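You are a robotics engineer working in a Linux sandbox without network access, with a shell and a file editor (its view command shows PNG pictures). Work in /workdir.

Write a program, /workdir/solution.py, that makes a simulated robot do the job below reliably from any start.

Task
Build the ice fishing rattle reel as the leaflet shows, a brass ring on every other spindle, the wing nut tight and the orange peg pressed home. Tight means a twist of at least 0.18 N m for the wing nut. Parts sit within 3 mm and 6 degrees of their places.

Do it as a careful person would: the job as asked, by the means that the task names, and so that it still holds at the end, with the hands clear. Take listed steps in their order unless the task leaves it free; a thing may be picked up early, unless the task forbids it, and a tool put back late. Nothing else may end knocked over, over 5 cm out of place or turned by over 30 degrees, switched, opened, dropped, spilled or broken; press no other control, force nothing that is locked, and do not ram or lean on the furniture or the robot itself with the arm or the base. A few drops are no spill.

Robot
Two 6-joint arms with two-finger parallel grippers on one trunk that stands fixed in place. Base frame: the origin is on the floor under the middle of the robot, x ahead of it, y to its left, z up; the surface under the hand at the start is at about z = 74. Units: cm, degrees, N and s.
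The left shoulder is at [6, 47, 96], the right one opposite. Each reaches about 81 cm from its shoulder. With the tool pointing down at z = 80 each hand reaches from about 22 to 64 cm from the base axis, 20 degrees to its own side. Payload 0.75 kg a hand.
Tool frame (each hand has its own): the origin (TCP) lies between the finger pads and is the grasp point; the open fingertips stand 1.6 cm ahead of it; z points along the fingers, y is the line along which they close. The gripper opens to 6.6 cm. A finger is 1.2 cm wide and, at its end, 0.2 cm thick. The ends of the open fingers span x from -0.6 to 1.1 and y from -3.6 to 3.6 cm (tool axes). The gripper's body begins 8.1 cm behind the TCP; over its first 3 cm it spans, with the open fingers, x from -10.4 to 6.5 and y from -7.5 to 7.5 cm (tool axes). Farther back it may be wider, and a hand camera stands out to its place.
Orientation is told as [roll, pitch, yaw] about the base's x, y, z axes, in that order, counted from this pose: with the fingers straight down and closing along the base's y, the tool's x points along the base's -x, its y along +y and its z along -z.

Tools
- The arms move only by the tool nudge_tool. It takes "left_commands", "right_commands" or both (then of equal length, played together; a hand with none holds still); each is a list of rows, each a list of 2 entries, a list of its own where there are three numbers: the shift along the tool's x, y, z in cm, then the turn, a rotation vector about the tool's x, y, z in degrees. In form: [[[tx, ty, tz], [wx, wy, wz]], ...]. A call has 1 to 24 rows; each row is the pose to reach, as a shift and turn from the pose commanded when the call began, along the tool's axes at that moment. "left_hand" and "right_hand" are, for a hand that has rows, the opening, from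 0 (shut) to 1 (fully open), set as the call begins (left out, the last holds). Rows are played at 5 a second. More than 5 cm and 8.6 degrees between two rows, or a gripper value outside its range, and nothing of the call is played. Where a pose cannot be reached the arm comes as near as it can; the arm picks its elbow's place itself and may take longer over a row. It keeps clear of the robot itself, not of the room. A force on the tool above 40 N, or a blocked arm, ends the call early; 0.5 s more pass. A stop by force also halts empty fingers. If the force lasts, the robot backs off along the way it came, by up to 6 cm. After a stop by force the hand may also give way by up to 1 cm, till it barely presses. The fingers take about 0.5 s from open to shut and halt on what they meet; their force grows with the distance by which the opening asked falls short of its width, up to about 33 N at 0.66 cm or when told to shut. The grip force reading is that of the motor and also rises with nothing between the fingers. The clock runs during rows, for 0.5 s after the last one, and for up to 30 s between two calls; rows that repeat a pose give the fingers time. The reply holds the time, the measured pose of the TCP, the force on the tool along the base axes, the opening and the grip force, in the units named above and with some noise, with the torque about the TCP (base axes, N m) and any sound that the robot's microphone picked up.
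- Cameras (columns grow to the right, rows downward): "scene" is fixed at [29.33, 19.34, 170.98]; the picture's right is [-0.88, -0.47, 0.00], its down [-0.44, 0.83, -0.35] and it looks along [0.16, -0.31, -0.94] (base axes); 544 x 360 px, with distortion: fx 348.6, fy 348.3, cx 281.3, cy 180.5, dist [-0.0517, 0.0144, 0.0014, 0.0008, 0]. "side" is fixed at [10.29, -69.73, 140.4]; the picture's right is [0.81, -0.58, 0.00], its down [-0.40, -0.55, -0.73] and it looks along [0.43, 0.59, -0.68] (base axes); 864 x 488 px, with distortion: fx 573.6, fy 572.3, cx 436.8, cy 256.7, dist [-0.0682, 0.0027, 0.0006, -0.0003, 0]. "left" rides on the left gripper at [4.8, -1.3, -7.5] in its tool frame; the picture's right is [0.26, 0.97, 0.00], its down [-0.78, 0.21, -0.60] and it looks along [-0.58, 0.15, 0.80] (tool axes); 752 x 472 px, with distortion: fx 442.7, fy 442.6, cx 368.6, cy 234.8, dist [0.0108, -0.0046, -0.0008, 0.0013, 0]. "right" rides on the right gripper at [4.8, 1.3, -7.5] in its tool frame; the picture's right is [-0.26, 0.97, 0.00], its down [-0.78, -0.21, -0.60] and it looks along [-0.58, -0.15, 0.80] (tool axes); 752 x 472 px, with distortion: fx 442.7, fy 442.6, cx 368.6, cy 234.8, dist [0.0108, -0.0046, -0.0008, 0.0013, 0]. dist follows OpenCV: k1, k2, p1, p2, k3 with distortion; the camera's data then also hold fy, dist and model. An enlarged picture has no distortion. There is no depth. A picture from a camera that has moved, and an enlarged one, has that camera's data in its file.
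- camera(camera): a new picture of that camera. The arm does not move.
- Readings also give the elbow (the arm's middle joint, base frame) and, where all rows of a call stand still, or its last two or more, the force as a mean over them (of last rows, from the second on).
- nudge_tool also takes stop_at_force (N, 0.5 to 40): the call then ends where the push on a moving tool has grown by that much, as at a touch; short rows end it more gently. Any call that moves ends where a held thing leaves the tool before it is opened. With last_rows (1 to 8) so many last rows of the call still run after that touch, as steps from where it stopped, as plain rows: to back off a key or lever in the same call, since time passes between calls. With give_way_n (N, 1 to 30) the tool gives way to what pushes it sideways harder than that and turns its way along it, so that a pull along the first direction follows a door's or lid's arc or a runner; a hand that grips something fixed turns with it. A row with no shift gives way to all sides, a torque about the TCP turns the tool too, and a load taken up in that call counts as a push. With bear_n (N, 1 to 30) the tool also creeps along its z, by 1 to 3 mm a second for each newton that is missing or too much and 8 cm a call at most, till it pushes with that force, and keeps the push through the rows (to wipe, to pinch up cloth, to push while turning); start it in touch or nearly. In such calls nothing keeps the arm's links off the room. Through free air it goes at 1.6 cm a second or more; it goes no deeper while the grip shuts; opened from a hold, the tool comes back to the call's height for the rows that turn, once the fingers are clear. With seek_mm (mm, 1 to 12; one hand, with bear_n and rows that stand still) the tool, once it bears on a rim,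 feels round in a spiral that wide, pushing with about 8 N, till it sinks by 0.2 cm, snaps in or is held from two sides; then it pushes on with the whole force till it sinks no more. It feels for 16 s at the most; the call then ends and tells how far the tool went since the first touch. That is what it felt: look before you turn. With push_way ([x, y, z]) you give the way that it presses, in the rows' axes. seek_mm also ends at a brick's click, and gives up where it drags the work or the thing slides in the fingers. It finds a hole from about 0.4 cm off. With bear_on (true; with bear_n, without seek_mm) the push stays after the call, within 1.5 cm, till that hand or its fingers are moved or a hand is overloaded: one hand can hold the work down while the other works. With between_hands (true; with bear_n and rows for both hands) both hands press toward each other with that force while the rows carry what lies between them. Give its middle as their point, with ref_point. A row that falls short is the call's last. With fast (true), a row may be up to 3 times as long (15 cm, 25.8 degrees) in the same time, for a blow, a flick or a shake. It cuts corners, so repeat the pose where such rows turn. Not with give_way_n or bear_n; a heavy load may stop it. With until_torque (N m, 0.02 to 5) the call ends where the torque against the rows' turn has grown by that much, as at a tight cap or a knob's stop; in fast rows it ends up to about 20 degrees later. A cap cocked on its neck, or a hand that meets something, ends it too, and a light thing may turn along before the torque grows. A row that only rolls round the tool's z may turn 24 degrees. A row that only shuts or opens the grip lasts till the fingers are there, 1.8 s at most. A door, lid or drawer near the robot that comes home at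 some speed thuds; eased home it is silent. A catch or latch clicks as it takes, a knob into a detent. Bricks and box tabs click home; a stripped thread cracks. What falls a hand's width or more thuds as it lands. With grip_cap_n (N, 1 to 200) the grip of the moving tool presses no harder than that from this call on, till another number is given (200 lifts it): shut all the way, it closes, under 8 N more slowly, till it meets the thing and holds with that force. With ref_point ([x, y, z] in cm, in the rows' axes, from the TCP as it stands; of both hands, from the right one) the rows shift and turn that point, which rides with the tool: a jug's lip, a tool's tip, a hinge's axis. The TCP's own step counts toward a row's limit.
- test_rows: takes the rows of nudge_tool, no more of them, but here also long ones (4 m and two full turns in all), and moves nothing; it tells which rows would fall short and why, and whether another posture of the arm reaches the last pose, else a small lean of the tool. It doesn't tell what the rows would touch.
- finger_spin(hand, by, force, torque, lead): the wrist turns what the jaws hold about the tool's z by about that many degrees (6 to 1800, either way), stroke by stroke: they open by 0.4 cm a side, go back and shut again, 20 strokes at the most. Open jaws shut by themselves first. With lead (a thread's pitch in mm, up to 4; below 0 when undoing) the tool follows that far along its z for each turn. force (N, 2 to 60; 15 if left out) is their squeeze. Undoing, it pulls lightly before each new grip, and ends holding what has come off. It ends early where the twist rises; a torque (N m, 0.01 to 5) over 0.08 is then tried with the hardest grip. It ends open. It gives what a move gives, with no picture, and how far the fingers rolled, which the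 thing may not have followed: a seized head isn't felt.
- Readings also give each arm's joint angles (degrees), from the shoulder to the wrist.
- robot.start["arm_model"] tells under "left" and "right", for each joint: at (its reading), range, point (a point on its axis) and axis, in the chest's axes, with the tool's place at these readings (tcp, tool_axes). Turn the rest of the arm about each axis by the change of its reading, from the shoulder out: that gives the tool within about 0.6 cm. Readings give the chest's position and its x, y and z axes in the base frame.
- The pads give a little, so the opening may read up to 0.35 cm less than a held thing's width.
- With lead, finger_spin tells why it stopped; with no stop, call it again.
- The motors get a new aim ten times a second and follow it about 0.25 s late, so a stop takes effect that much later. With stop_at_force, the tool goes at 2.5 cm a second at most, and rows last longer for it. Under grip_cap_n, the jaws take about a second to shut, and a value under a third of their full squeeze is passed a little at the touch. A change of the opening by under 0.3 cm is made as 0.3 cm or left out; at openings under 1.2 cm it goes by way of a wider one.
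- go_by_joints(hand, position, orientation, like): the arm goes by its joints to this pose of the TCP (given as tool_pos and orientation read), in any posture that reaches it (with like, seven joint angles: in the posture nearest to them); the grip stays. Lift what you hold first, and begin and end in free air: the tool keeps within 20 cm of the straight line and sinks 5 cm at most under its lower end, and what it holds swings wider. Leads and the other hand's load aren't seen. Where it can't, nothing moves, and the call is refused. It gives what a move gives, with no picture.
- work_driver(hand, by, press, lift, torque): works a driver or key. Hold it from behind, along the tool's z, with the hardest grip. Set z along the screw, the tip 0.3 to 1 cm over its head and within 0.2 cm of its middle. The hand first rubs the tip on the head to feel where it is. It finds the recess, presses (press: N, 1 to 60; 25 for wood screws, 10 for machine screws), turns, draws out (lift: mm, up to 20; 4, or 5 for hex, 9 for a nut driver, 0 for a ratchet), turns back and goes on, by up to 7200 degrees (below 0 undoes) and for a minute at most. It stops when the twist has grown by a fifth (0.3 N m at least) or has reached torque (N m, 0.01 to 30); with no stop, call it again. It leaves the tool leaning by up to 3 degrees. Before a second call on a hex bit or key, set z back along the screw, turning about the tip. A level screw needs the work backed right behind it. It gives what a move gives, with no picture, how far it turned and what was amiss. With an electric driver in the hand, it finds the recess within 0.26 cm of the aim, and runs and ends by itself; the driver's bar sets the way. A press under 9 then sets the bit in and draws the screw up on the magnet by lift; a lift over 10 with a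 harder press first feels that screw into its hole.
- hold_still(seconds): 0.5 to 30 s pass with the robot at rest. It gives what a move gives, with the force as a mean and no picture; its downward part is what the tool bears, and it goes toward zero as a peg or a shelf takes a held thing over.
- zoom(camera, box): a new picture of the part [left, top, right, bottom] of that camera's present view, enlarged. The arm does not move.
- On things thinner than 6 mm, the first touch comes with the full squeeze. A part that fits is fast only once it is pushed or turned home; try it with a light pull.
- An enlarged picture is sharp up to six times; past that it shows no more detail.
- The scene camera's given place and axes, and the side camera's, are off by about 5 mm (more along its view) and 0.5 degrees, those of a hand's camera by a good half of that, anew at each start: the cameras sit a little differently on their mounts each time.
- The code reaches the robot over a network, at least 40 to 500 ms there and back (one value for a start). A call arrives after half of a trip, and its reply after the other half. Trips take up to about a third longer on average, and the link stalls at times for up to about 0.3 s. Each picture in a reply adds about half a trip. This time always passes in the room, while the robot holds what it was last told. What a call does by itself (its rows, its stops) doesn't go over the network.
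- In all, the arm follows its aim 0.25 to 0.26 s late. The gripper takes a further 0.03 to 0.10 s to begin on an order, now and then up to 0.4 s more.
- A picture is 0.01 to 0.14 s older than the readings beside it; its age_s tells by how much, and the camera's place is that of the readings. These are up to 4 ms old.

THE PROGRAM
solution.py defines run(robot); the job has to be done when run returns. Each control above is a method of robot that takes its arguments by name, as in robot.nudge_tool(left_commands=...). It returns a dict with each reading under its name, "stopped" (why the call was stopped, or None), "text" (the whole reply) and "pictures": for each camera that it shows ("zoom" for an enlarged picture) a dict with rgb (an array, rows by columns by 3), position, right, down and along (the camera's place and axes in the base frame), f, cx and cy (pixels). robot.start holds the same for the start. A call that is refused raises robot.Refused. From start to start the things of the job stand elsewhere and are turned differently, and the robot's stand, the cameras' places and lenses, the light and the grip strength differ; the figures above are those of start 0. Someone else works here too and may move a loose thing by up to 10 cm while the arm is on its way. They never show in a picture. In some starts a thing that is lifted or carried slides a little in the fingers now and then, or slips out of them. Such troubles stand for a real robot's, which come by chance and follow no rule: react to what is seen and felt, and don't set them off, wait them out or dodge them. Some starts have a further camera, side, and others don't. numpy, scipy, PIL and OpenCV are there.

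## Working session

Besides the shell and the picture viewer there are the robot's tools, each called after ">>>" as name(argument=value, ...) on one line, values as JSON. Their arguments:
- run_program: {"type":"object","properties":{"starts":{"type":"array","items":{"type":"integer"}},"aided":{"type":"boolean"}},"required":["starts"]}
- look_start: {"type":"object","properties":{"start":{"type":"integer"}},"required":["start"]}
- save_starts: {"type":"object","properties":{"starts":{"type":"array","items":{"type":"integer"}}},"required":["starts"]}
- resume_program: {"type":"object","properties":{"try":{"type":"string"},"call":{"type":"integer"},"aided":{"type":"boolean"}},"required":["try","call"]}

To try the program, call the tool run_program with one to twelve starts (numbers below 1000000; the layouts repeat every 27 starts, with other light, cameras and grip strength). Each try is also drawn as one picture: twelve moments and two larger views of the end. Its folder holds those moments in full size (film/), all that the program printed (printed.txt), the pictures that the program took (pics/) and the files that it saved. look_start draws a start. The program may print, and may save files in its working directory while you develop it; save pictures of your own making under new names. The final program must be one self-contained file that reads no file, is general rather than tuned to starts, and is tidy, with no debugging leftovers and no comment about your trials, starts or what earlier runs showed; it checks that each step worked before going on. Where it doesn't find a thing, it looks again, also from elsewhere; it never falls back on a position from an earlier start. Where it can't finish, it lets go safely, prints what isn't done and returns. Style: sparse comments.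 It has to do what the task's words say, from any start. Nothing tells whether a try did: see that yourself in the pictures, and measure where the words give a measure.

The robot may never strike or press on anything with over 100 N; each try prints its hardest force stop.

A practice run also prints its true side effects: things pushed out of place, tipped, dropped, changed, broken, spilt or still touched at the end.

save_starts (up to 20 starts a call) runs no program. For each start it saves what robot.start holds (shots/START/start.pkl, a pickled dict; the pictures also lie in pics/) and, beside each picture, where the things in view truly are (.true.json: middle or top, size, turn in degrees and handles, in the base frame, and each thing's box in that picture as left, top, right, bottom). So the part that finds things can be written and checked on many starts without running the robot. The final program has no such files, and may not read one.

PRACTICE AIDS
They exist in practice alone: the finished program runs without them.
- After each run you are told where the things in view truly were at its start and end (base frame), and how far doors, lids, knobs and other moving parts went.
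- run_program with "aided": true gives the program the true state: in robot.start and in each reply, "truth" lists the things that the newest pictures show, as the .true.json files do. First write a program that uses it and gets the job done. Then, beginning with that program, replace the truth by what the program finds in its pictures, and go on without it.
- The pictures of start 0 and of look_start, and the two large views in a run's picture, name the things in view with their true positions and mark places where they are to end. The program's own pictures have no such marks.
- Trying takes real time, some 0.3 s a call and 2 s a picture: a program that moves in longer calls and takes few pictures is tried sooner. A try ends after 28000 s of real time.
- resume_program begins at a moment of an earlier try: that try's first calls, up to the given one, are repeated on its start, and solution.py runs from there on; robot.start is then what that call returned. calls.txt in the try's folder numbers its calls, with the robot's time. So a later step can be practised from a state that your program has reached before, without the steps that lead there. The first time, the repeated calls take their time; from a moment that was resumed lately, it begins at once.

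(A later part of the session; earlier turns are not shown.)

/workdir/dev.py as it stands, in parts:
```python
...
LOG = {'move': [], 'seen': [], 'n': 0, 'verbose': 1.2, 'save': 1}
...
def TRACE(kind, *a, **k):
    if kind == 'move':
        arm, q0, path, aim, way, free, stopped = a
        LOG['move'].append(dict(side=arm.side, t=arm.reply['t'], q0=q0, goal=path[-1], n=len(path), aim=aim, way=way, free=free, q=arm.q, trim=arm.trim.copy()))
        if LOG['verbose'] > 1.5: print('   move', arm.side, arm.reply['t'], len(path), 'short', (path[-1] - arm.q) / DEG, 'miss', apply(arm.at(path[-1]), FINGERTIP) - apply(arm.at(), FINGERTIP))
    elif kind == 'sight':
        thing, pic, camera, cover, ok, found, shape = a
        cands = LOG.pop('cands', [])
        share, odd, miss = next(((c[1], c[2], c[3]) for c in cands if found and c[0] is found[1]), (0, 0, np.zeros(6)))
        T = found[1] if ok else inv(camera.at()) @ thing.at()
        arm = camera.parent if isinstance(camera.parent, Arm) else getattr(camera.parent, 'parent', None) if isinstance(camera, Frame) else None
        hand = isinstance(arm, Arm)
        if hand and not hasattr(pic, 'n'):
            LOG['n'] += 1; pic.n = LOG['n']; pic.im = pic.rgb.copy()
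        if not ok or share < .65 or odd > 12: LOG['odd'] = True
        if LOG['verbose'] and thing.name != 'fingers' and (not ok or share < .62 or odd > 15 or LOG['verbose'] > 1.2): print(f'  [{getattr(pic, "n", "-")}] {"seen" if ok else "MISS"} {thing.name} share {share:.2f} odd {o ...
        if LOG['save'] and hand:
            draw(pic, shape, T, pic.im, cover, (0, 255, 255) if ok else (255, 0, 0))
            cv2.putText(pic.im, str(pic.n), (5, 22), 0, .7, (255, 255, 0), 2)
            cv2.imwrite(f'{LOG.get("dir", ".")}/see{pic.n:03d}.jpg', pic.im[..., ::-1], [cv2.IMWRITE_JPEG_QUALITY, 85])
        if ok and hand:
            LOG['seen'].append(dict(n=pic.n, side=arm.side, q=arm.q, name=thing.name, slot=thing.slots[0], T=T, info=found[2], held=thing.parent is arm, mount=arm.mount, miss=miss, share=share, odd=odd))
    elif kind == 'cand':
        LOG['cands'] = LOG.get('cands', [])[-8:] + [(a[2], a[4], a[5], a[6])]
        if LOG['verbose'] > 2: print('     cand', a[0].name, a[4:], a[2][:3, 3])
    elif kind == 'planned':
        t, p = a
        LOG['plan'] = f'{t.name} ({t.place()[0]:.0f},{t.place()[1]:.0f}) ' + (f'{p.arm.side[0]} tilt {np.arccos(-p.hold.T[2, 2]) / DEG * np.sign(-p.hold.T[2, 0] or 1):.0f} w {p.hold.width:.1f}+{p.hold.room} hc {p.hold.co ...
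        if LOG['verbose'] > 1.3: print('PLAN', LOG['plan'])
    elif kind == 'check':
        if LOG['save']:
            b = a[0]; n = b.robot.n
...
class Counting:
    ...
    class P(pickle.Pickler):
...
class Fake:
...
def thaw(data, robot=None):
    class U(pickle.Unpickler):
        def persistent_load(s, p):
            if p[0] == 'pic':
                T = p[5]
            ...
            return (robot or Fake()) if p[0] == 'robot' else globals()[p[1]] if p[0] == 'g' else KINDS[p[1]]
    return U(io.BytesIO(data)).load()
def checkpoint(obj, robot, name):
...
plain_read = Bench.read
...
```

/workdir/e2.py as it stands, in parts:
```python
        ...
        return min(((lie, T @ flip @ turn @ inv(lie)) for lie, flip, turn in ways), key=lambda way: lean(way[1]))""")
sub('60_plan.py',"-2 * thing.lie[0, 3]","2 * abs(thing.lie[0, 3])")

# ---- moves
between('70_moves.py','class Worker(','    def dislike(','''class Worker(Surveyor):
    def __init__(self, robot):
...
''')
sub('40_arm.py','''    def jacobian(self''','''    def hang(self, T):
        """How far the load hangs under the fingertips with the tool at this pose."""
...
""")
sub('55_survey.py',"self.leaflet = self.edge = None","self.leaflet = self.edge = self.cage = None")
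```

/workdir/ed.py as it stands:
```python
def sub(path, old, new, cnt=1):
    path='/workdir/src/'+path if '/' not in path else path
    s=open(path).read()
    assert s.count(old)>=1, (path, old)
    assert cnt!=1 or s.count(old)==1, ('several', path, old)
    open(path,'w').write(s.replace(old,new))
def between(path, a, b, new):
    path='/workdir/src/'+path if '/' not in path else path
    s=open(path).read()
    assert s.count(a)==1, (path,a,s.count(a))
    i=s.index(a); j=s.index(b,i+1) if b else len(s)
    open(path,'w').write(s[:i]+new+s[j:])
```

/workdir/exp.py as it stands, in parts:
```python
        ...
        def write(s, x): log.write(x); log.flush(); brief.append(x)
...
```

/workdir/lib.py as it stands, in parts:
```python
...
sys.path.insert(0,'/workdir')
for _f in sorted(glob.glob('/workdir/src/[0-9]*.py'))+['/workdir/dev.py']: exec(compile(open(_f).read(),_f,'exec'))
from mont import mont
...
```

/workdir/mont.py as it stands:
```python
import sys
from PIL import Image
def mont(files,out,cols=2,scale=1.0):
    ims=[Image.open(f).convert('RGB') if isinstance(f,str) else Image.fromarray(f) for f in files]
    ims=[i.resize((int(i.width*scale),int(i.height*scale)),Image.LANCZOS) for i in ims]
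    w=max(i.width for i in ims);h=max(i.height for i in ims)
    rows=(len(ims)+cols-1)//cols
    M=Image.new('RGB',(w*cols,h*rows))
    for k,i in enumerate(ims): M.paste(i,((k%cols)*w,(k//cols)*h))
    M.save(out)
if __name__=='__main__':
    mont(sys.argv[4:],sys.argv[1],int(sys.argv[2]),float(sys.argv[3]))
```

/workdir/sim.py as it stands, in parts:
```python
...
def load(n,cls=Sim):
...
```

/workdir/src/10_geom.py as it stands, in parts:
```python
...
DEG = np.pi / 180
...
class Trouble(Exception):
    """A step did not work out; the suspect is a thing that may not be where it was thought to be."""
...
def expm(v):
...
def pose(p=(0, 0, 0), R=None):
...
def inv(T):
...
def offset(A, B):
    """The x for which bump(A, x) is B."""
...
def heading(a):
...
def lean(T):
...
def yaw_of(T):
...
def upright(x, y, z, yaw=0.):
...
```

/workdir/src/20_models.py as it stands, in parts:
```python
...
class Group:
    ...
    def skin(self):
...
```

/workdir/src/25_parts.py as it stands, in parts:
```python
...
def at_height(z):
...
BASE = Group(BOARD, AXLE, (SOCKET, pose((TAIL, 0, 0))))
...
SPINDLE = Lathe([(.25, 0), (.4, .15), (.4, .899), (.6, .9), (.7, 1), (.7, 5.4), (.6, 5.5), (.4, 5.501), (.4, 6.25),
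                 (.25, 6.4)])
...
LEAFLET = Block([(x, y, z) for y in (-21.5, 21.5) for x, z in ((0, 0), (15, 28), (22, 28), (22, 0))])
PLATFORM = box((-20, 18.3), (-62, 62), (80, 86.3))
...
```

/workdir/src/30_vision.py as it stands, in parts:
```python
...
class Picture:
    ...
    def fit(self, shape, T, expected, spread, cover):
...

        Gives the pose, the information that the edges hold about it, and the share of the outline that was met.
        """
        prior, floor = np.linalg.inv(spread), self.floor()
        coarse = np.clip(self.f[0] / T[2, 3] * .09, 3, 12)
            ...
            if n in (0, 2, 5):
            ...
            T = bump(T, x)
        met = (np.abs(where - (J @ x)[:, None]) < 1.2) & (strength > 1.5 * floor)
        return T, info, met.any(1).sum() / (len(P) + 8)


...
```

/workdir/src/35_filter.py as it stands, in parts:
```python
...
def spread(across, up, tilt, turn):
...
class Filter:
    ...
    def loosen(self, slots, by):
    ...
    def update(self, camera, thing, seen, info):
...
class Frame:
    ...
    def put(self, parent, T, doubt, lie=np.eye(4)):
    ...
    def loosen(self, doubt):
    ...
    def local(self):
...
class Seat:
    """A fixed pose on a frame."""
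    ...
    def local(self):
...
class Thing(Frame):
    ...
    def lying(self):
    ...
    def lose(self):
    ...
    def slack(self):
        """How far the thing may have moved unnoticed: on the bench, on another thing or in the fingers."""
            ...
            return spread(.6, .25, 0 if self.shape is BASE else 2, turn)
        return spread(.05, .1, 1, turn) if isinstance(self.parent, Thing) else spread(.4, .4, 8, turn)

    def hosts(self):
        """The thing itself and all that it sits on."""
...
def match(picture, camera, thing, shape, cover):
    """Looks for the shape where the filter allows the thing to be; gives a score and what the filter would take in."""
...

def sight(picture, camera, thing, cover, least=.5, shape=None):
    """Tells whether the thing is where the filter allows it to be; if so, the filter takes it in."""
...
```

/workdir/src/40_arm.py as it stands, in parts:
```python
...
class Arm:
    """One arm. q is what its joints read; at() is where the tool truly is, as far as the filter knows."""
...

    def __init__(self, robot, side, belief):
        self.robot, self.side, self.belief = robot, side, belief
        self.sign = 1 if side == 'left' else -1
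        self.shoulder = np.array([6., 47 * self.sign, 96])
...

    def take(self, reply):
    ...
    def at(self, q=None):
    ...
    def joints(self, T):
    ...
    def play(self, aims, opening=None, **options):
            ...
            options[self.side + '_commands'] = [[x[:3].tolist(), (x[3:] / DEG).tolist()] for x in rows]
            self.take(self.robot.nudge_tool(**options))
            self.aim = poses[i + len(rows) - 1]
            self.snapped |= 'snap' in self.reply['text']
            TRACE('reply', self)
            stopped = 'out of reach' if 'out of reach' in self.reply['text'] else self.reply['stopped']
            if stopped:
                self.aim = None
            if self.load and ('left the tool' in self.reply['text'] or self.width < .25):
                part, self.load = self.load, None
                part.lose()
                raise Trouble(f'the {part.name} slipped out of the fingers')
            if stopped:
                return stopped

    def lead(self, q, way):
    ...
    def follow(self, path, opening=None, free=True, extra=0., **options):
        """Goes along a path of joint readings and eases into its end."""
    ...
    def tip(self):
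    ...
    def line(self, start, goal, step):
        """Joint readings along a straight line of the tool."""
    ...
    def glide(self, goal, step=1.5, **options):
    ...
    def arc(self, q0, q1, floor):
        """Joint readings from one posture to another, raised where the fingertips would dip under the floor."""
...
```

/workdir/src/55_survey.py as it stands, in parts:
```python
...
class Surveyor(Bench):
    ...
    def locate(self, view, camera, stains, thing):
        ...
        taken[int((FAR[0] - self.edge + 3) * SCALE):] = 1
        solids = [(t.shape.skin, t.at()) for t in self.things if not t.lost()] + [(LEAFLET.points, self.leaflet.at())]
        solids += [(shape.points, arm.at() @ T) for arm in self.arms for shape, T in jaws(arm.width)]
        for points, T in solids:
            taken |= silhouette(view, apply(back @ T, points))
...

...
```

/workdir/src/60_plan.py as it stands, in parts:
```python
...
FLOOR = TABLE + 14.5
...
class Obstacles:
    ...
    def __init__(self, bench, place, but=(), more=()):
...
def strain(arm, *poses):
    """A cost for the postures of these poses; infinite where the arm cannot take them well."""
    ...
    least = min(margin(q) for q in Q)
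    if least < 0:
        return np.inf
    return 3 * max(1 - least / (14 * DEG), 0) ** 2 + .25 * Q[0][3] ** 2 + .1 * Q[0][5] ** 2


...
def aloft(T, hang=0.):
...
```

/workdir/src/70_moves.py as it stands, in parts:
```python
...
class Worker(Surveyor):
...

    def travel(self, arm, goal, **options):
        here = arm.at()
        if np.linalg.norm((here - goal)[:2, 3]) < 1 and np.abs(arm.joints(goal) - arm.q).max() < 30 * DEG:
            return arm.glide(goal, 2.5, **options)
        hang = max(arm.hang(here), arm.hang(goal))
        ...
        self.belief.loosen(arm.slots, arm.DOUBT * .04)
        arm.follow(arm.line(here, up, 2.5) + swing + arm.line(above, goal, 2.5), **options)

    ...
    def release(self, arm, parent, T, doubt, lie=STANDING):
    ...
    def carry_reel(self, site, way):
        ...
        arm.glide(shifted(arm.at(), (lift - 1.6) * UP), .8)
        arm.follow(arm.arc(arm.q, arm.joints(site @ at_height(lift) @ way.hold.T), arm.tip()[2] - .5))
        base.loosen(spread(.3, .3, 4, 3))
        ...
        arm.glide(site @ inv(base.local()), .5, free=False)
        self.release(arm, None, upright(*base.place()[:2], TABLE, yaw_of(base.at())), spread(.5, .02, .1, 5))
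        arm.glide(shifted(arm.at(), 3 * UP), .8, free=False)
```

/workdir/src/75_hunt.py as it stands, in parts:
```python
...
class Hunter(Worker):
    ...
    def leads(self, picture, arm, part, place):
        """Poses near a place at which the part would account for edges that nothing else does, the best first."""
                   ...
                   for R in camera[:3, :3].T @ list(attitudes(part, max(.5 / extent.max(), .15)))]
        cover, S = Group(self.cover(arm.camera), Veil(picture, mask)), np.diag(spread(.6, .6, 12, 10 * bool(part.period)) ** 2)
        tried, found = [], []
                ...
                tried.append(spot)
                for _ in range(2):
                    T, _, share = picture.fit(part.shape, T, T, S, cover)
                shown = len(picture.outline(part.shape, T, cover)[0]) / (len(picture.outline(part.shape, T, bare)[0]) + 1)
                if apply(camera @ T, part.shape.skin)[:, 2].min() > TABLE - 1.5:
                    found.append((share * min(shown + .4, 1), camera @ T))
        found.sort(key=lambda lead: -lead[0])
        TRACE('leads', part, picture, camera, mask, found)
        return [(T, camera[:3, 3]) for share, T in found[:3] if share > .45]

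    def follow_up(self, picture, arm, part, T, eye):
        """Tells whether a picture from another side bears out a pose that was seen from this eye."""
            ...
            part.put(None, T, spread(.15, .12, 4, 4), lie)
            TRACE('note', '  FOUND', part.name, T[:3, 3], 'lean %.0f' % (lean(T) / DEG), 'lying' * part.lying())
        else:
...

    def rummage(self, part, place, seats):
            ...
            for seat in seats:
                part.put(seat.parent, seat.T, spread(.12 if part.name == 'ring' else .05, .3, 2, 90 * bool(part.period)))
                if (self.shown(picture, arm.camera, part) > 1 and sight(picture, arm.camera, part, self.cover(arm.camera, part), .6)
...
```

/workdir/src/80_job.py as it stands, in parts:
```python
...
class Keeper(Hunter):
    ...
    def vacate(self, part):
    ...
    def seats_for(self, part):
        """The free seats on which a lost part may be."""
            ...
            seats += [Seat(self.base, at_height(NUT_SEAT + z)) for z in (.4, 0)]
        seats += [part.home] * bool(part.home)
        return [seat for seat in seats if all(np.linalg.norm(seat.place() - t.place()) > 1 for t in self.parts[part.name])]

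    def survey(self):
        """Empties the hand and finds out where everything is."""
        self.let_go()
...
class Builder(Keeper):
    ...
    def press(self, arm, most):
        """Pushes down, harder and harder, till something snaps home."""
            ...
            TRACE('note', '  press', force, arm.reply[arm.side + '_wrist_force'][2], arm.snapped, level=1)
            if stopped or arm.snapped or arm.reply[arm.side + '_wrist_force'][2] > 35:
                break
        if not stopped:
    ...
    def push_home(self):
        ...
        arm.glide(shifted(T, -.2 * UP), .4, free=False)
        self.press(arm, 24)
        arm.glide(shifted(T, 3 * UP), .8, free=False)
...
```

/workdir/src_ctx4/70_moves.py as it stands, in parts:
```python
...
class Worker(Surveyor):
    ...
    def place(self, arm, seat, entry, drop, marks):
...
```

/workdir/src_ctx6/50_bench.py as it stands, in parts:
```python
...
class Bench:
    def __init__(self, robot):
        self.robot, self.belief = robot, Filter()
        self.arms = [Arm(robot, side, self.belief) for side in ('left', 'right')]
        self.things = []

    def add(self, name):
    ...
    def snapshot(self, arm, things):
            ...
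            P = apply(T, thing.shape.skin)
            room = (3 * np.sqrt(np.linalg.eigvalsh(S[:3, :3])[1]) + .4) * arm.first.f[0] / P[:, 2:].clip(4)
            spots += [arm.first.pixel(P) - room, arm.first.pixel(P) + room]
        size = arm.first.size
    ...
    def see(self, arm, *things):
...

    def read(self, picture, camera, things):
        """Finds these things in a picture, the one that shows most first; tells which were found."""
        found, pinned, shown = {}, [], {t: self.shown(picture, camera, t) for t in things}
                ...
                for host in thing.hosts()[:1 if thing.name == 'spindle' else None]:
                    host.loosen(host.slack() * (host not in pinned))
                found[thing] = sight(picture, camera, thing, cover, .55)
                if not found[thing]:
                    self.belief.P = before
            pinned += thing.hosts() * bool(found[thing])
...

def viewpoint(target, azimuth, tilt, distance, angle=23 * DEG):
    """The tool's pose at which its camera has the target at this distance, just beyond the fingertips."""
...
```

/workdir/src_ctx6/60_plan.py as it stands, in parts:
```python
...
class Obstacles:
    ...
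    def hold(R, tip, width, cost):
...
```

View /workdir/v/a.jpg

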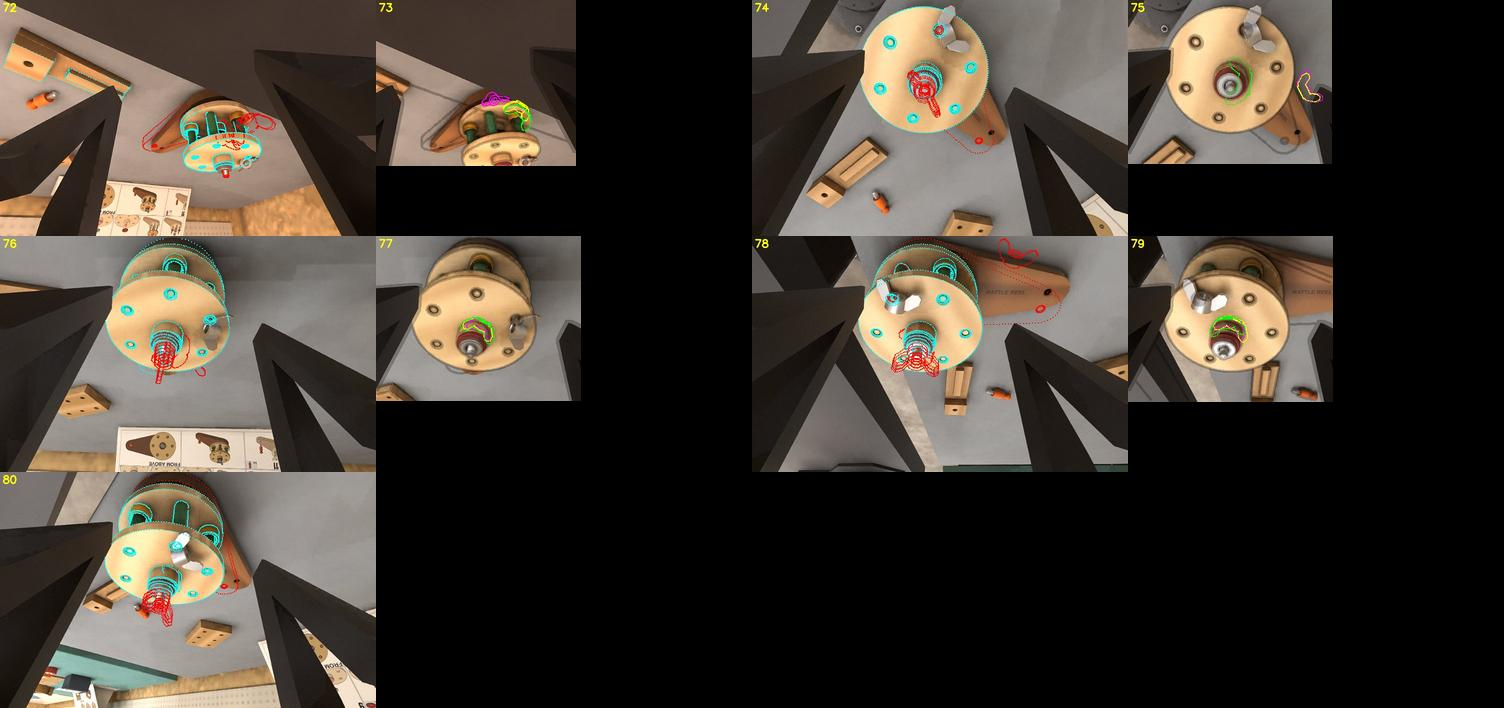

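```bash
cd /workdir && cp -r src src_ctx8 && cat > e1.py <<'E'
from ed import *
# 1
sub('75_hunt.py', "spread(.6, .6, 12, 10 * bool(part.period))", "spread(.6, .6, 12, 10)")
sub('75_hunt.py', "'lying' * part.lying())", "'lying' * bool(part.lying()))")
# 2
sub('70_moves.py', """    def travel(self, arm, goal, **options):
        here = arm.at()
""", """    def travel(self, arm, goal, opening=None):
        if opening and opening > arm.width + .5 and arm.tip()[2] < FLOOR - 1:
            arm.glide(aloft(arm.at()), 2.5)
        here = arm.at()
""")
sub('70_moves.py', "return arm.glide(goal, 2.5, **options)", "return arm.glide(goal, 2.5, opening=opening)")
sub('70_moves.py', "arm.line(above, goal, 2.5), **options)", "arm.line(above, goal, 2.5), opening)")
# 3
sub('40_arm.py', """            self.take(self.robot.nudge_tool(**options))
            self.aim = poses[i + len(rows) - 1]
            self.snapped |= 'snap' in self.reply['text']
            TRACE('reply', self)
            stopped = 'out of reach' if 'out of reach' in self.reply['text'] else self.reply['stopped']
            if stopped:
                self.aim = None
            if self.load and ('left the tool' in self.reply['text'] or self.width < .25):
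                part, self.load = self.load, None
                part.lose()
                raise Trouble(f'the {part.name} slipped out of the fingers')
            if stopped:
                return stopped
""", """            reply = self.robot.nudge_tool(**options)
            self.aim = poses[i + len(rows) - 1]
            self.snapped |= 'snap' in reply['text']
            stopped = 'out of reach' if 'out of reach' in reply['text'] else reply['stopped']
            for arm in self.pair:
                arm.take(reply)
                if reply['stopped'] or stopped and arm is self:
                    arm.aim = None
            TRACE('reply', self)
            for arm in self.pair:
                if arm.load and ('left the tool' in reply['text'] or arm.width < .25):
                    part, arm.load = arm.load, None
                    part.lose()
                    raise Trouble(f'the {part.name} slipped out of the fingers')
            if stopped:
                return stopped
""")
sub('40_arm.py', """    def __init__(self, robot, side, belief):
        self.robot, self.side, self.belief = robot, side, belief
""", """    def __init__(self, robot, side, belief, pair):
        self.robot, self.side, self.belief, self.pair = robot, side, belief, pair
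""")
sub('50_bench.py', """        self.arms = [Arm(robot, side, self.belief) for side in ('left', 'right')]
        self.things = []
""", """        self.arms, self.things = [], []
        self.arms += [Arm(robot, side, self.belief, self.arms) for side in ('left', 'right')]
""")
# 5: the part of an outline that tells the turn has to be met, too
sub('30_vision.py', """        met = (np.abs(where - (J @ x)[:, None]) < 1.2) & (strength > 1.5 * floor)
        return T, info, met.any(1).sum() / (len(P) + 8)
""", """        met = ((np.abs(where - (J @ x)[:, None]) < 1.2) & (strength > 1.5 * floor)).any(1)
        telling = np.abs(J[:, 5]) > .4 * self.f[0] / C[:, 2]
        TRACE('share', met.sum() / (len(P) + 8), met[telling].sum(), telling.sum())
        return T, info, min(met.sum() / (len(P) + 8), (met[telling].sum() + 4) / (telling.sum() + 4) + .2)
""")
sub('30_vision.py', """        Gives the pose, the information that the edges hold about it, and the share of the outline that was met.
""", """        Gives the pose, the information that the edges hold about it, and the share of the outline that was met;
        that share is cut where only the round parts were met, and not those that tell the turn.
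""")
sub('50_bench.py', """                    host.loosen(host.slack() * (host not in pinned))
""", """                    host.loosen(host.slack() * (host not in pinned))
                if thing.shape is BASE:
                    self.twist(thing, 15 * DEG)
""")
sub('50_bench.py', """    def read(self, picture, camera, things):
""", """    def twist(self, thing, doubt):
        \"\"\"A thing may have turned under the parts that sit on it.\"\"\"
        way = np.zeros(len(self.belief.x))
        way[[t.slots[5] for t in self.things if t.parent is thing]] = -doubt
        way[thing.slots[5]] = doubt
        self.belief.P += np.outer(way, way)

    def read(self, picture, camera, things):
""")
sub('50_bench.py', """            room = (3 * np.sqrt(np.linalg.eigvalsh(S[:3, :3])[1]) + .4) * arm.first.f[0] / P[:, 2:].clip(4)
""", """            swing = min(3 * np.sqrt(S[5, 5]), 1) * np.linalg.norm(thing.shape.skin[:, :2], axis=1, keepdims=True)
            room = (3 * np.sqrt(np.linalg.eigvalsh(S[:3, :3])[1]) + swing + .4) * arm.first.f[0] / P[:, 2:].clip(4)
""")
sub('60_plan.py', """    if least < 0:
""", """    if least < 1.5 * DEG:
""")
sub('80_job.py', """            if stopped or arm.snapped or arm.reply[arm.side + '_wrist_force'][2] > 35:
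""", """            if stopped or arm.snapped:
""")
sub('80_job.py', "self.press(arm, 24)", "self.press(arm, 30)")
between('70_moves.py', "        arm.follow(arm.arc(arm.q, arm.joints(site @ at_height(lift) @ way.hold.T)", "        self.release(arm, None, upright(*base.place()[:2]", """        for _ in range(2):
            goal = site @ at_height(lift) @ inv(base.local())
            if np.abs(offset(arm.at(), goal)[3:]).max() > 6 * DEG or np.linalg.norm((arm.at() - goal)[:3, 3]) > 1:
                if strain(arm, goal) < np.inf:
                    arm.follow(arm.arc(arm.q, arm.joints(goal), arm.tip()[2] - .5))
                    base.loosen(spread(.3, .3, 4, 25))
                    self.see(arm, base)
            TRACE('note', '  reel in hand: lift', round(lift, 1), 'lean', round(lean(base.at()) / DEG, 1), base.place(), round(yaw_of(base.at()) / DEG))
        arm.glide(upright(*site[:3, 3], yaw_of(base.at())) @ inv(base.local()), .5, free=False)
""")
sub('70_moves.py', "yaw_of(base.at())), spread(.5, .02, .1, 5))", "yaw_of(base.at())), spread(.5, .02, .1, 20))")
# 4
sub('55_survey.py', """[(LEAFLET.points, self.leaflet.at())]
""", """[(LEAFLET.points, self.leaflet.at())]
        solids += [(PLATFORM.points, np.eye(4))]
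""")
E
PYTHONPATH=/workdir python e1.py && python - <<'E'
import re
s=open('/workdir/dev.py').read()
s=s.replace("    elif kind == 'cand':\n        LOG['cands'] = LOG.get('cands', [])[-8:] + [(a[2], a[4], a[5], a[6])]","    elif kind == 'share': LOG['share'] = a\n    elif kind == 'cand':\n        LOG['cands'] = LOG.get('cands', [])[-8:] + [(a[2], a[4], a[5], a[6], LOG.get('share'))]")
s=s.replace("share, odd, miss = next(((c[1], c[2], c[3]) for c in cands if found and c[0] is found[1]), (0, 0, np.zeros(6)))","share, odd, miss, parts = next((c[1:] for c in cands if found and c[0] is found[1]), (0, 0, np.zeros(6), (0, 0, 0)))")
s=s.replace("""share {share:.2f} odd {odd:.1f}', *""","""share {share:.2f}' + (f' ({parts[0]:.2f} {parts[1]}/{parts[2]})' if parts and parts[0] > share else '') + f' odd {odd:.1f}', *""")
s=s.replace("miss=miss, share=share, odd=odd))","miss=miss, share=share, odd=odd, parts=parts))")
s=s.replace("    return U(io.BytesIO(data)).load()","""    obj = U(io.BytesIO(data)).load()
    for b in obj:
        for a in getattr(b, 'arms', []) if isinstance(b, Bench) else []: a.pair = b.arms
    return obj""")
open('/workdir/dev.py','w').write(s)
E
cat > t2.py <<'E'
from lib import *
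LOG['verbose']=1.3;LOG['save']=1
for f in sys.argv[1:]:
    print(f)
    b,pic,cam,things=thaw(open(f,'rb').read())
    y=yaw_of(b.base.at())/DEG
    plain_read(b,pic,cam,things); print('   base yaw %.1f -> %.1f'%(y,yaw_of(b.base.at())/DEG))
E
python t2.py runs/048_start311/pre0{09,11,12,15,16}.pkl runs/048_start314/pre0{66,74,78}.pkl | grep -v "spindle\|ring\|collar\|washer\|sleeve\|spacer" | cut -c1-130
```

```text
runs/048_start311/pre009.pkl
  [1] MISS reel arm share 0.31 (0.58 15/172) odd 6.5
  [1] seen reel arm share 0.92 odd 5.4 [-0.03  0.24  0.02] [-0.04 -0.05  0.91]
   base yaw -23.9 -> 19.9
runs/048_start311/pre011.pkl
  [2] MISS reel arm share 0.24 (0.34 1/120) odd 0.1
  [2] seen reel arm share 0.80 odd 3.5 [-0.03 -0.    0.01] [0.02 0.07 0.66]
   base yaw -13.8 -> 20.0
runs/048_start311/pre012.pkl
  [3] MISS reel arm share 0.31 (0.51 14/167) odd 0.5
  [3] MISS reel arm share 0.46 (0.69 6/34) odd 3.0
   base yaw -37.6 -> -37.6
runs/048_start311/pre015.pkl
  [4] seen disc share 0.84 odd 0.8 [0.   0.14 0.28] [-0.08  0.18 -0.14]
  [4] MISS reel arm share 0.31 (0.53 11/137) odd 1.2
  [4] MISS reel arm share 0.36 (0.60 12/94) odd 0.3
   base yaw -36.6 -> -36.5
runs/048_start311/pre016.pkl
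  [5] seen disc share 0.86 odd 0.7 [-0.   -0.08  0.08] [ 0.17 -0.27 -1.43]
  [5] MISS reel arm share 0.46 (0.61 23/98) odd 2.3
  [5] MISS reel arm share 0.51 (0.75 6/28) odd 5.0
   base yaw -37.6 -> -37.6
runs/048_start314/pre066.pkl
  [6] seen disc share 0.79 odd 0.2 [ 0.04  0.02 -0.04] [-0.09  0.02  0.33]
  [6] seen reel arm share 0.57 odd 6.6 [ 0.   -0.01 -0.02] [-0.02 -0.06  0.18]
  [6] seen tray share 0.92 odd 6.0 [-0.15  0.27  0.02] [ 0.25 -0.09  0.73]
  [6] seen disc share 0.85 odd 0.9 [ 0.02 -0.02  0.01] [-0.1  -0.02  5.47]
   base yaw -14.9 -> -16.3
runs/048_start314/pre074.pkl
  [7] seen disc share 0.73 odd 0.0 [-0.03  0.   -0.03] [ 0.01  0.05 -0.06]
  [7] MISS reel arm share 0.45 (0.47 23/103) odd 7.5
  [7] seen reel arm share 0.78 odd 0.9 [ 0.02 -0.02  0.03] [ 0.05 -0.13  2.94]
  [7] seen disc share 0.85 odd 1.3 [-0.02 -0.04 -0.03] [-0.14  0.07 -0.03]
   base yaw -16.3 -> -7.3
runs/048_start314/pre078.pkl
  [8] seen disc share 0.82 odd 0.2 [-0.03 -0.   -0.02] [0.02 0.04 0.01]
  [8] MISS reel arm share 0.30 (0.31 13/165) odd 0.1
  [8] seen reel arm share 0.83 odd 0.8 [-0.01 -0.02 -0.01] [-0.02  0.09  1.2 ]
  [8] seen disc share 0.82 odd 0.8 [-0.03 -0.01  0.  ] [-0.02  0.03 -0.01]
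   base yaw -16.3 -> -7.2
```

```bash
cd /workdir && cat > e2.py <<'E'
from ed import *
between('35_filter.py', "def sight(picture", None, '''def sight(picture, camera, thing, cover, least=.5, shape=None, result=None):
    """Tells whether the thing is where the filter allows it to be; if so, the filter takes it in."""
    score, found = result or match(picture, camera, thing, shape or thing.shape, cover)
    TRACE('sight', thing, picture, camera, cover, score > least, found, shape or thing.shape)
    if score > least:
        thing.belief.x, seen, info = found
        thing.belief.update(camera, thing, seen, info)
    return score > least
''')
between('50_bench.py', "    def read(self, picture, camera, things):", "def viewpoint(", '''    def find(self, picture, camera, thing, movable):
        """Looks for a thing where it should be and, if it fits poorly there, where these things may have taken it."""
        cover, before = self.cover(camera, thing), self.belief.P.copy()
        result = match(picture, camera, thing, thing.shape, cover)
        if result[0] < .66 and movable is not None:
            for host in movable:
                host.loosen(host.slack())
            if thing.shape is BASE:
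                self.twist(thing, 15 * DEG)
            if sight(picture, camera, thing, cover, max(result[0] + .08, .55)):
                return True
            self.belief.P = before
        return sight(picture, camera, thing, cover, result=result)

    def read(self, picture, camera, things):
        """Finds these things in a picture, the one that shows most first; tells which were found."""
        found, pinned, shown = {}, [], {t: self.shown(picture, camera, t) for t in things}
        for thing in sorted(things, key=lambda t: shown[t] * len(t.shape.skin) ** .5, reverse=True):
            movable = [host for host in thing.hosts()[:1 if thing.name == 'spindle' else None] if host not in pinned]
            found[thing] = shown[thing] > 1 and self.find(picture, camera, thing, movable if shown[thing] > 1.5 else None)
            pinned += thing.hosts() * bool(found[thing])
        return [found[t] for t in things]


''')
sub('35_filter.py', """        return spread(.05, .1, 1, turn) if isinstance(self.parent, Thing) else spread(.4, .4, 8, turn)
""", """        if isinstance(self.parent, Thing):
            return spread(.05, .1, 6 if self.shape is SPINDLE else 1, turn)
        return spread(.4, .4, 8, turn)
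""")
s=open('/workdir/dev.py').read()
s=s.replace("cands = LOG.pop('cands', [])","cands = LOG.get('cands', [])").replace("LOG.get('cands', [])[-8:]","LOG.get('cands', [])[-12:]")
open('/workdir/dev.py','w').write(s)
E
PYTHONPATH=/workdir python e2.py; python t2.py runs/048_start314/pre066.pkl | cut -c1-130; grep -n "audit\|spindle" runs/048_start309/log.txt | sed -n '/audit \[(/,$p' | head -20 | cut -c1-150;  grep -n "audit\|spindle" runs/048_start313/log.txt | sed -n '/audit \[(/,$p' | head -20 | cut -c1-150
```

```text
runs/048_start314/pre066.pkl
  [1] seen disc share 0.79 odd 0.2 [ 0.04  0.02 -0.04] [-0.09  0.02  0.33]
  [1] seen reel arm share 0.78 odd 0.3 [-0.   -0.02 -0.  ] [-0.03 -0.01  1.61]
  [1] seen tray share 0.92 odd 1.4 [-0.11  0.09 -0.04] [0.06 0.04 0.25]
  [1] seen disc share 0.84 odd 0.8 [ 0.02 -0.01  0.01] [-0.09 -0.04  5.43]
  [1] seen ring share 0.69 odd 0.9 [-0.02  0.03 -0.01] [ 0.2  -0.54 -0.43]
  [1] seen spindle share 0.71 odd 3.6 [ 0.07 -0.04  0.06] [ 0.28  0.24 -0.93]
  [1] seen washer share 0.76 odd 0.9 [ 0.01  0.02 -0.02] [0.07 0.06 0.01]
  [1] seen ring share 0.73 odd 0.3 [-0.01  0.01  0.02] [ 0.39  0.04 -0.05]
  [1] seen spindle share 0.82 odd 0.1 [ 0.   -0.01 -0.  ] [-0.06  0.01  0.03]
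   base yaw -14.9 -> -7.7
144:  audit [('spindle', np.int64(1))]
145:  [48] MISS spindle share 0.31 odd 2.8
146:  [48] MISS spindle share 0.31 odd 2.2
147:  audit [('spindle', np.int64(2))]
148:  [49] MISS spindle share 0.24 odd 0.5
149:  [49] MISS spindle share 0.23 odd 0.9
150:  audit [('spindle', np.int64(3))]
151:  [50] MISS spindle share 0.25 odd 0.3
152:  [50] MISS spindle share 0.24 odd 1.0
153:  audit [('spindle', np.int64(4))]
154:a spindle has left its place; looking again
156:STOCK lost: ['spindle']
157:  [51] seen spindle share 0.60 odd 5.5 [-0.18  0.02 -0.04] [-0.06 -0.18 -1.96]
158:  [51] MISS spindle share 0.29 odd 1.3
174:Stopped: Singular matrix. Not done: spindle (1 to fit), disc (1 to fit), washer (1 to fit), collar (1 to fit), wing nut (1 to fit), peg (1 to fit)
150:  audit [('spindle', np.int64(1))]
151:  [54] MISS spindle share 0.21 odd 5.9
152:  [54] MISS spindle share 0.23 odd 4.5
153:  audit [('spindle', np.int64(2))]
154:  [55] MISS spindle share 0.12 odd 3.2
155:  [55] MISS spindle share 0.15 odd 3.2
156:  audit [('spindle', np.int64(3))]
157:  [56] MISS spindle share 0.23 odd 0.6
158:  [56] MISS spindle share 0.28 odd 2.8
159:  audit [('spindle', np.int64(4))]
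160:a spindle has left its place; looking again
162:STOCK lost: ['spindle']
163:  [57] MISS spindle share 0.40 odd 4.5
179:Stopped: Singular matrix. Not done: spindle (1 to fit), disc (1 to fit), washer (1 to fit), collar (1 to fit), wing nut (1 to fit), peg (1 to fit)
```

```bash
cd /workdir && cat > t3.py <<'E'
from lib import *
LOG['verbose']=1.3;LOG['save']=1
for f in sys.argv[1:]:
    print(f)
    b,pic,cam,things=thaw(open(f,'rb').read())
    r=plain_read(b,pic,cam,things)
    for t,k in zip(things,r):
        if t.name=='spindle': print('    ',k,t.local()[:3,3],round(lean(t.local())/DEG,1))
E
python t3.py runs/048_start309/pre04[89].pkl runs/048_start309/pre050.pkl runs/048_start313/pre05[456].pkl | grep -v "seen disc" | cut -c1-130
```

```text
runs/048_start309/pre048.pkl
  [1] MISS spindle share 0.33 odd 0.6
  [1] MISS spindle share 0.31 odd 2.8
     False [-4.43  0.    0.1 ] 0.4
runs/048_start309/pre049.pkl
  [2] MISS spindle share 0.24 odd 0.3
  [2] MISS spindle share 0.24 odd 0.5
     False [-4.43  0.    0.1 ] 0.4
runs/048_start309/pre050.pkl
  [3] MISS spindle share 0.25 odd 1.0
  [3] MISS spindle share 0.25 odd 0.3
     False [-4.43  0.    0.1 ] 0.4
runs/048_start313/pre054.pkl
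  [4] MISS spindle share 0.22 odd 1.1
  [4] MISS spindle share 0.21 odd 5.9
     False [-4.41 -0.    0.06] 0.2
runs/048_start313/pre055.pkl
  [5] MISS spindle share 0.14 odd 0.8
  [5] MISS spindle share 0.12 odd 3.2
     False [-4.41 -0.    0.06] 0.2
runs/048_start313/pre056.pkl
  [6] MISS spindle share 0.26 odd 2.7
  [6] MISS spindle share 0.23 odd 0.6
     False [-4.41 -0.    0.06] 0.2
```

```bash
cd /workdir && python mont.py v/a.jpg 3 .6 v/see/see00[1-6].jpg
```

```text
(no output)
```

View /workdir/v/a.jpg

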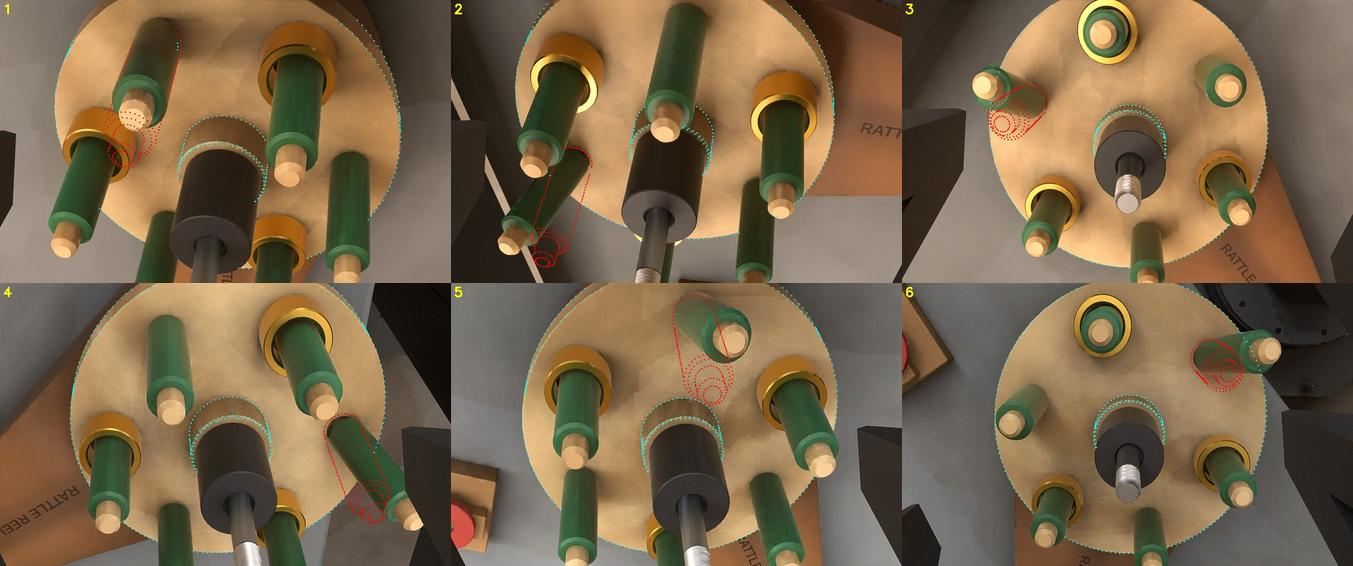

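```bash
cd /workdir && cat > e3.py <<'E'
from ed import *
sub('35_filter.py', """        if isinstance(self.parent, Thing):
            return spread(.05, .1, 6 if self.shape is SPINDLE else 1, turn)
        return spread(.4, .4, 8, turn)
""", """        return spread(.05, .1, 1, turn) if isinstance(self.parent, Thing) else spread(.4, .4, 8, turn)
""")
sub('80_job.py', """        seats += [part.home] * bool(part.home)
""", """        seats += [part.home] * bool(part.home)
        if part.name == 'spindle':
            leans = [pose(R=expm(a * DEG * heading(k * 2 * np.pi / n))) for a, n in ((9, 6), (17, 12)) for k in range(n)]
            seats += [Seat(seat.parent, seat.T @ at_height(.5) @ T @ at_height(-.4)) for seat in seats for T in leans]
""")
sub('75_hunt.py', "spread(.12 if part.name == 'ring' else .05, .3, 2, 90 * bool(part.period))", "spread(.12 if part.name == 'ring' else .06, .3, 3, 90 * bool(part.period))")
E
PYTHONPATH=/workdir python e3.py; cat > t4.py <<'E'
from lib import *
import time
LOG['verbose']=1.0;LOG['save']=1
for f in sys.argv[1:]:
    print(f)
    b,pic,cam,things=thaw(open(f,'rb').read())
    r=plain_read(b,pic,cam,things)
    part=things[-1]; arm=cam.parent
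    b.vacate(part); part.lose(); t=time.time()
    seats=b.seats_for(part)
    for seat in seats:
        part.put(seat.parent, seat.T, spread(.06, .3, 3, 0))
        if b.shown(pic,cam,part)>1:
            LOG['verbose']=0
            if sight(pic,cam,part,b.cover(cam,part),.6): print('  found',part.local()[:3,3],lean(part.local())/DEG,LOG['seen'][-1]['share']); break
    print(len(seats),time.time()-t)
E
python t4.py runs/048_start309/pre04[89].pkl runs/048_start309/pre050.pkl runs/048_start313/pre05[456].pkl | grep -v "seen disc\|MISS" | cut -c1-130
cat > t5.py <<'E'
from lib import *
import time
LOG['verbose']=0;LOG['save']=1
for f in sys.argv[1:]:
    b,pic,cam,things=thaw(open(f,'rb').read())
    r=plain_read(b,pic,cam,things)
    part=b.parts['wing nut'][0]; t=time.time()
    b.leads(pic,cam.parent,part,b.base.place()+[0,0,10]); print(time.time()-t)
E
python t5.py runs/048_start314/pre0{66,74,76,78}.pkl; python mont.py v/a.jpg 4 .8 v/see/see00[2468].jpg
```

```text
runs/048_start309/pre048.pkl
  found [-4.38 -0.08  0.23] 13.013457352606672 0.8866995073891626
38 0.5387618541717529
runs/048_start309/pre049.pkl
  found [-4.38 -0.07  0.31] 12.98721065195866 0.8164251207729468
38 0.9609537124633789
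runs/048_start309/pre050.pkl
  found [-4.35 -0.09  0.28] 13.133040179246382 0.9203539823008849
38 1.033355951309204
runs/048_start313/pre054.pkl
  found [-4.33 -0.01  0.22] 15.101306410767748 0.8820224719101124
38 1.1195905208587646
runs/048_start313/pre055.pkl
  found [-4.32 -0.04  0.29] 14.657281247215552 0.8421052631578947
38 0.6418800354003906
runs/048_start313/pre056.pkl
  found [-4.35 -0.03  0.25] 14.379430575786545 0.8416289592760181
38 1.0926740169525146
  [2] leads wing nut 0.69 [18.25  6.26 79.15] 87 0.68 [17.91  3.73 81.96] 85 0.57 [20.28  6.82 78.84] 20
14.022512674331665
  [4] leads wing nut 0.51 [21.36 -0.52 84.07] 105 0.51 [37.1   3.9  79.61] 85 0.49 [20.1  -2.35 78.23] 105
20.52169179916382
  [6] leads wing nut 0.68 [39.82  2.46 89.36] 88 0.63 [45.92 -0.72 85.36] 24 0.62 [45.36  6.46 85.74] 30
23.069329023361206
  [8] leads wing nut 0.41 [35.09  1.97 76.14] 86 0.00 [28.63 -0.36 73.88] 84 0.00 [29.32 -3.68 76.21] 72
22.482426166534424
```

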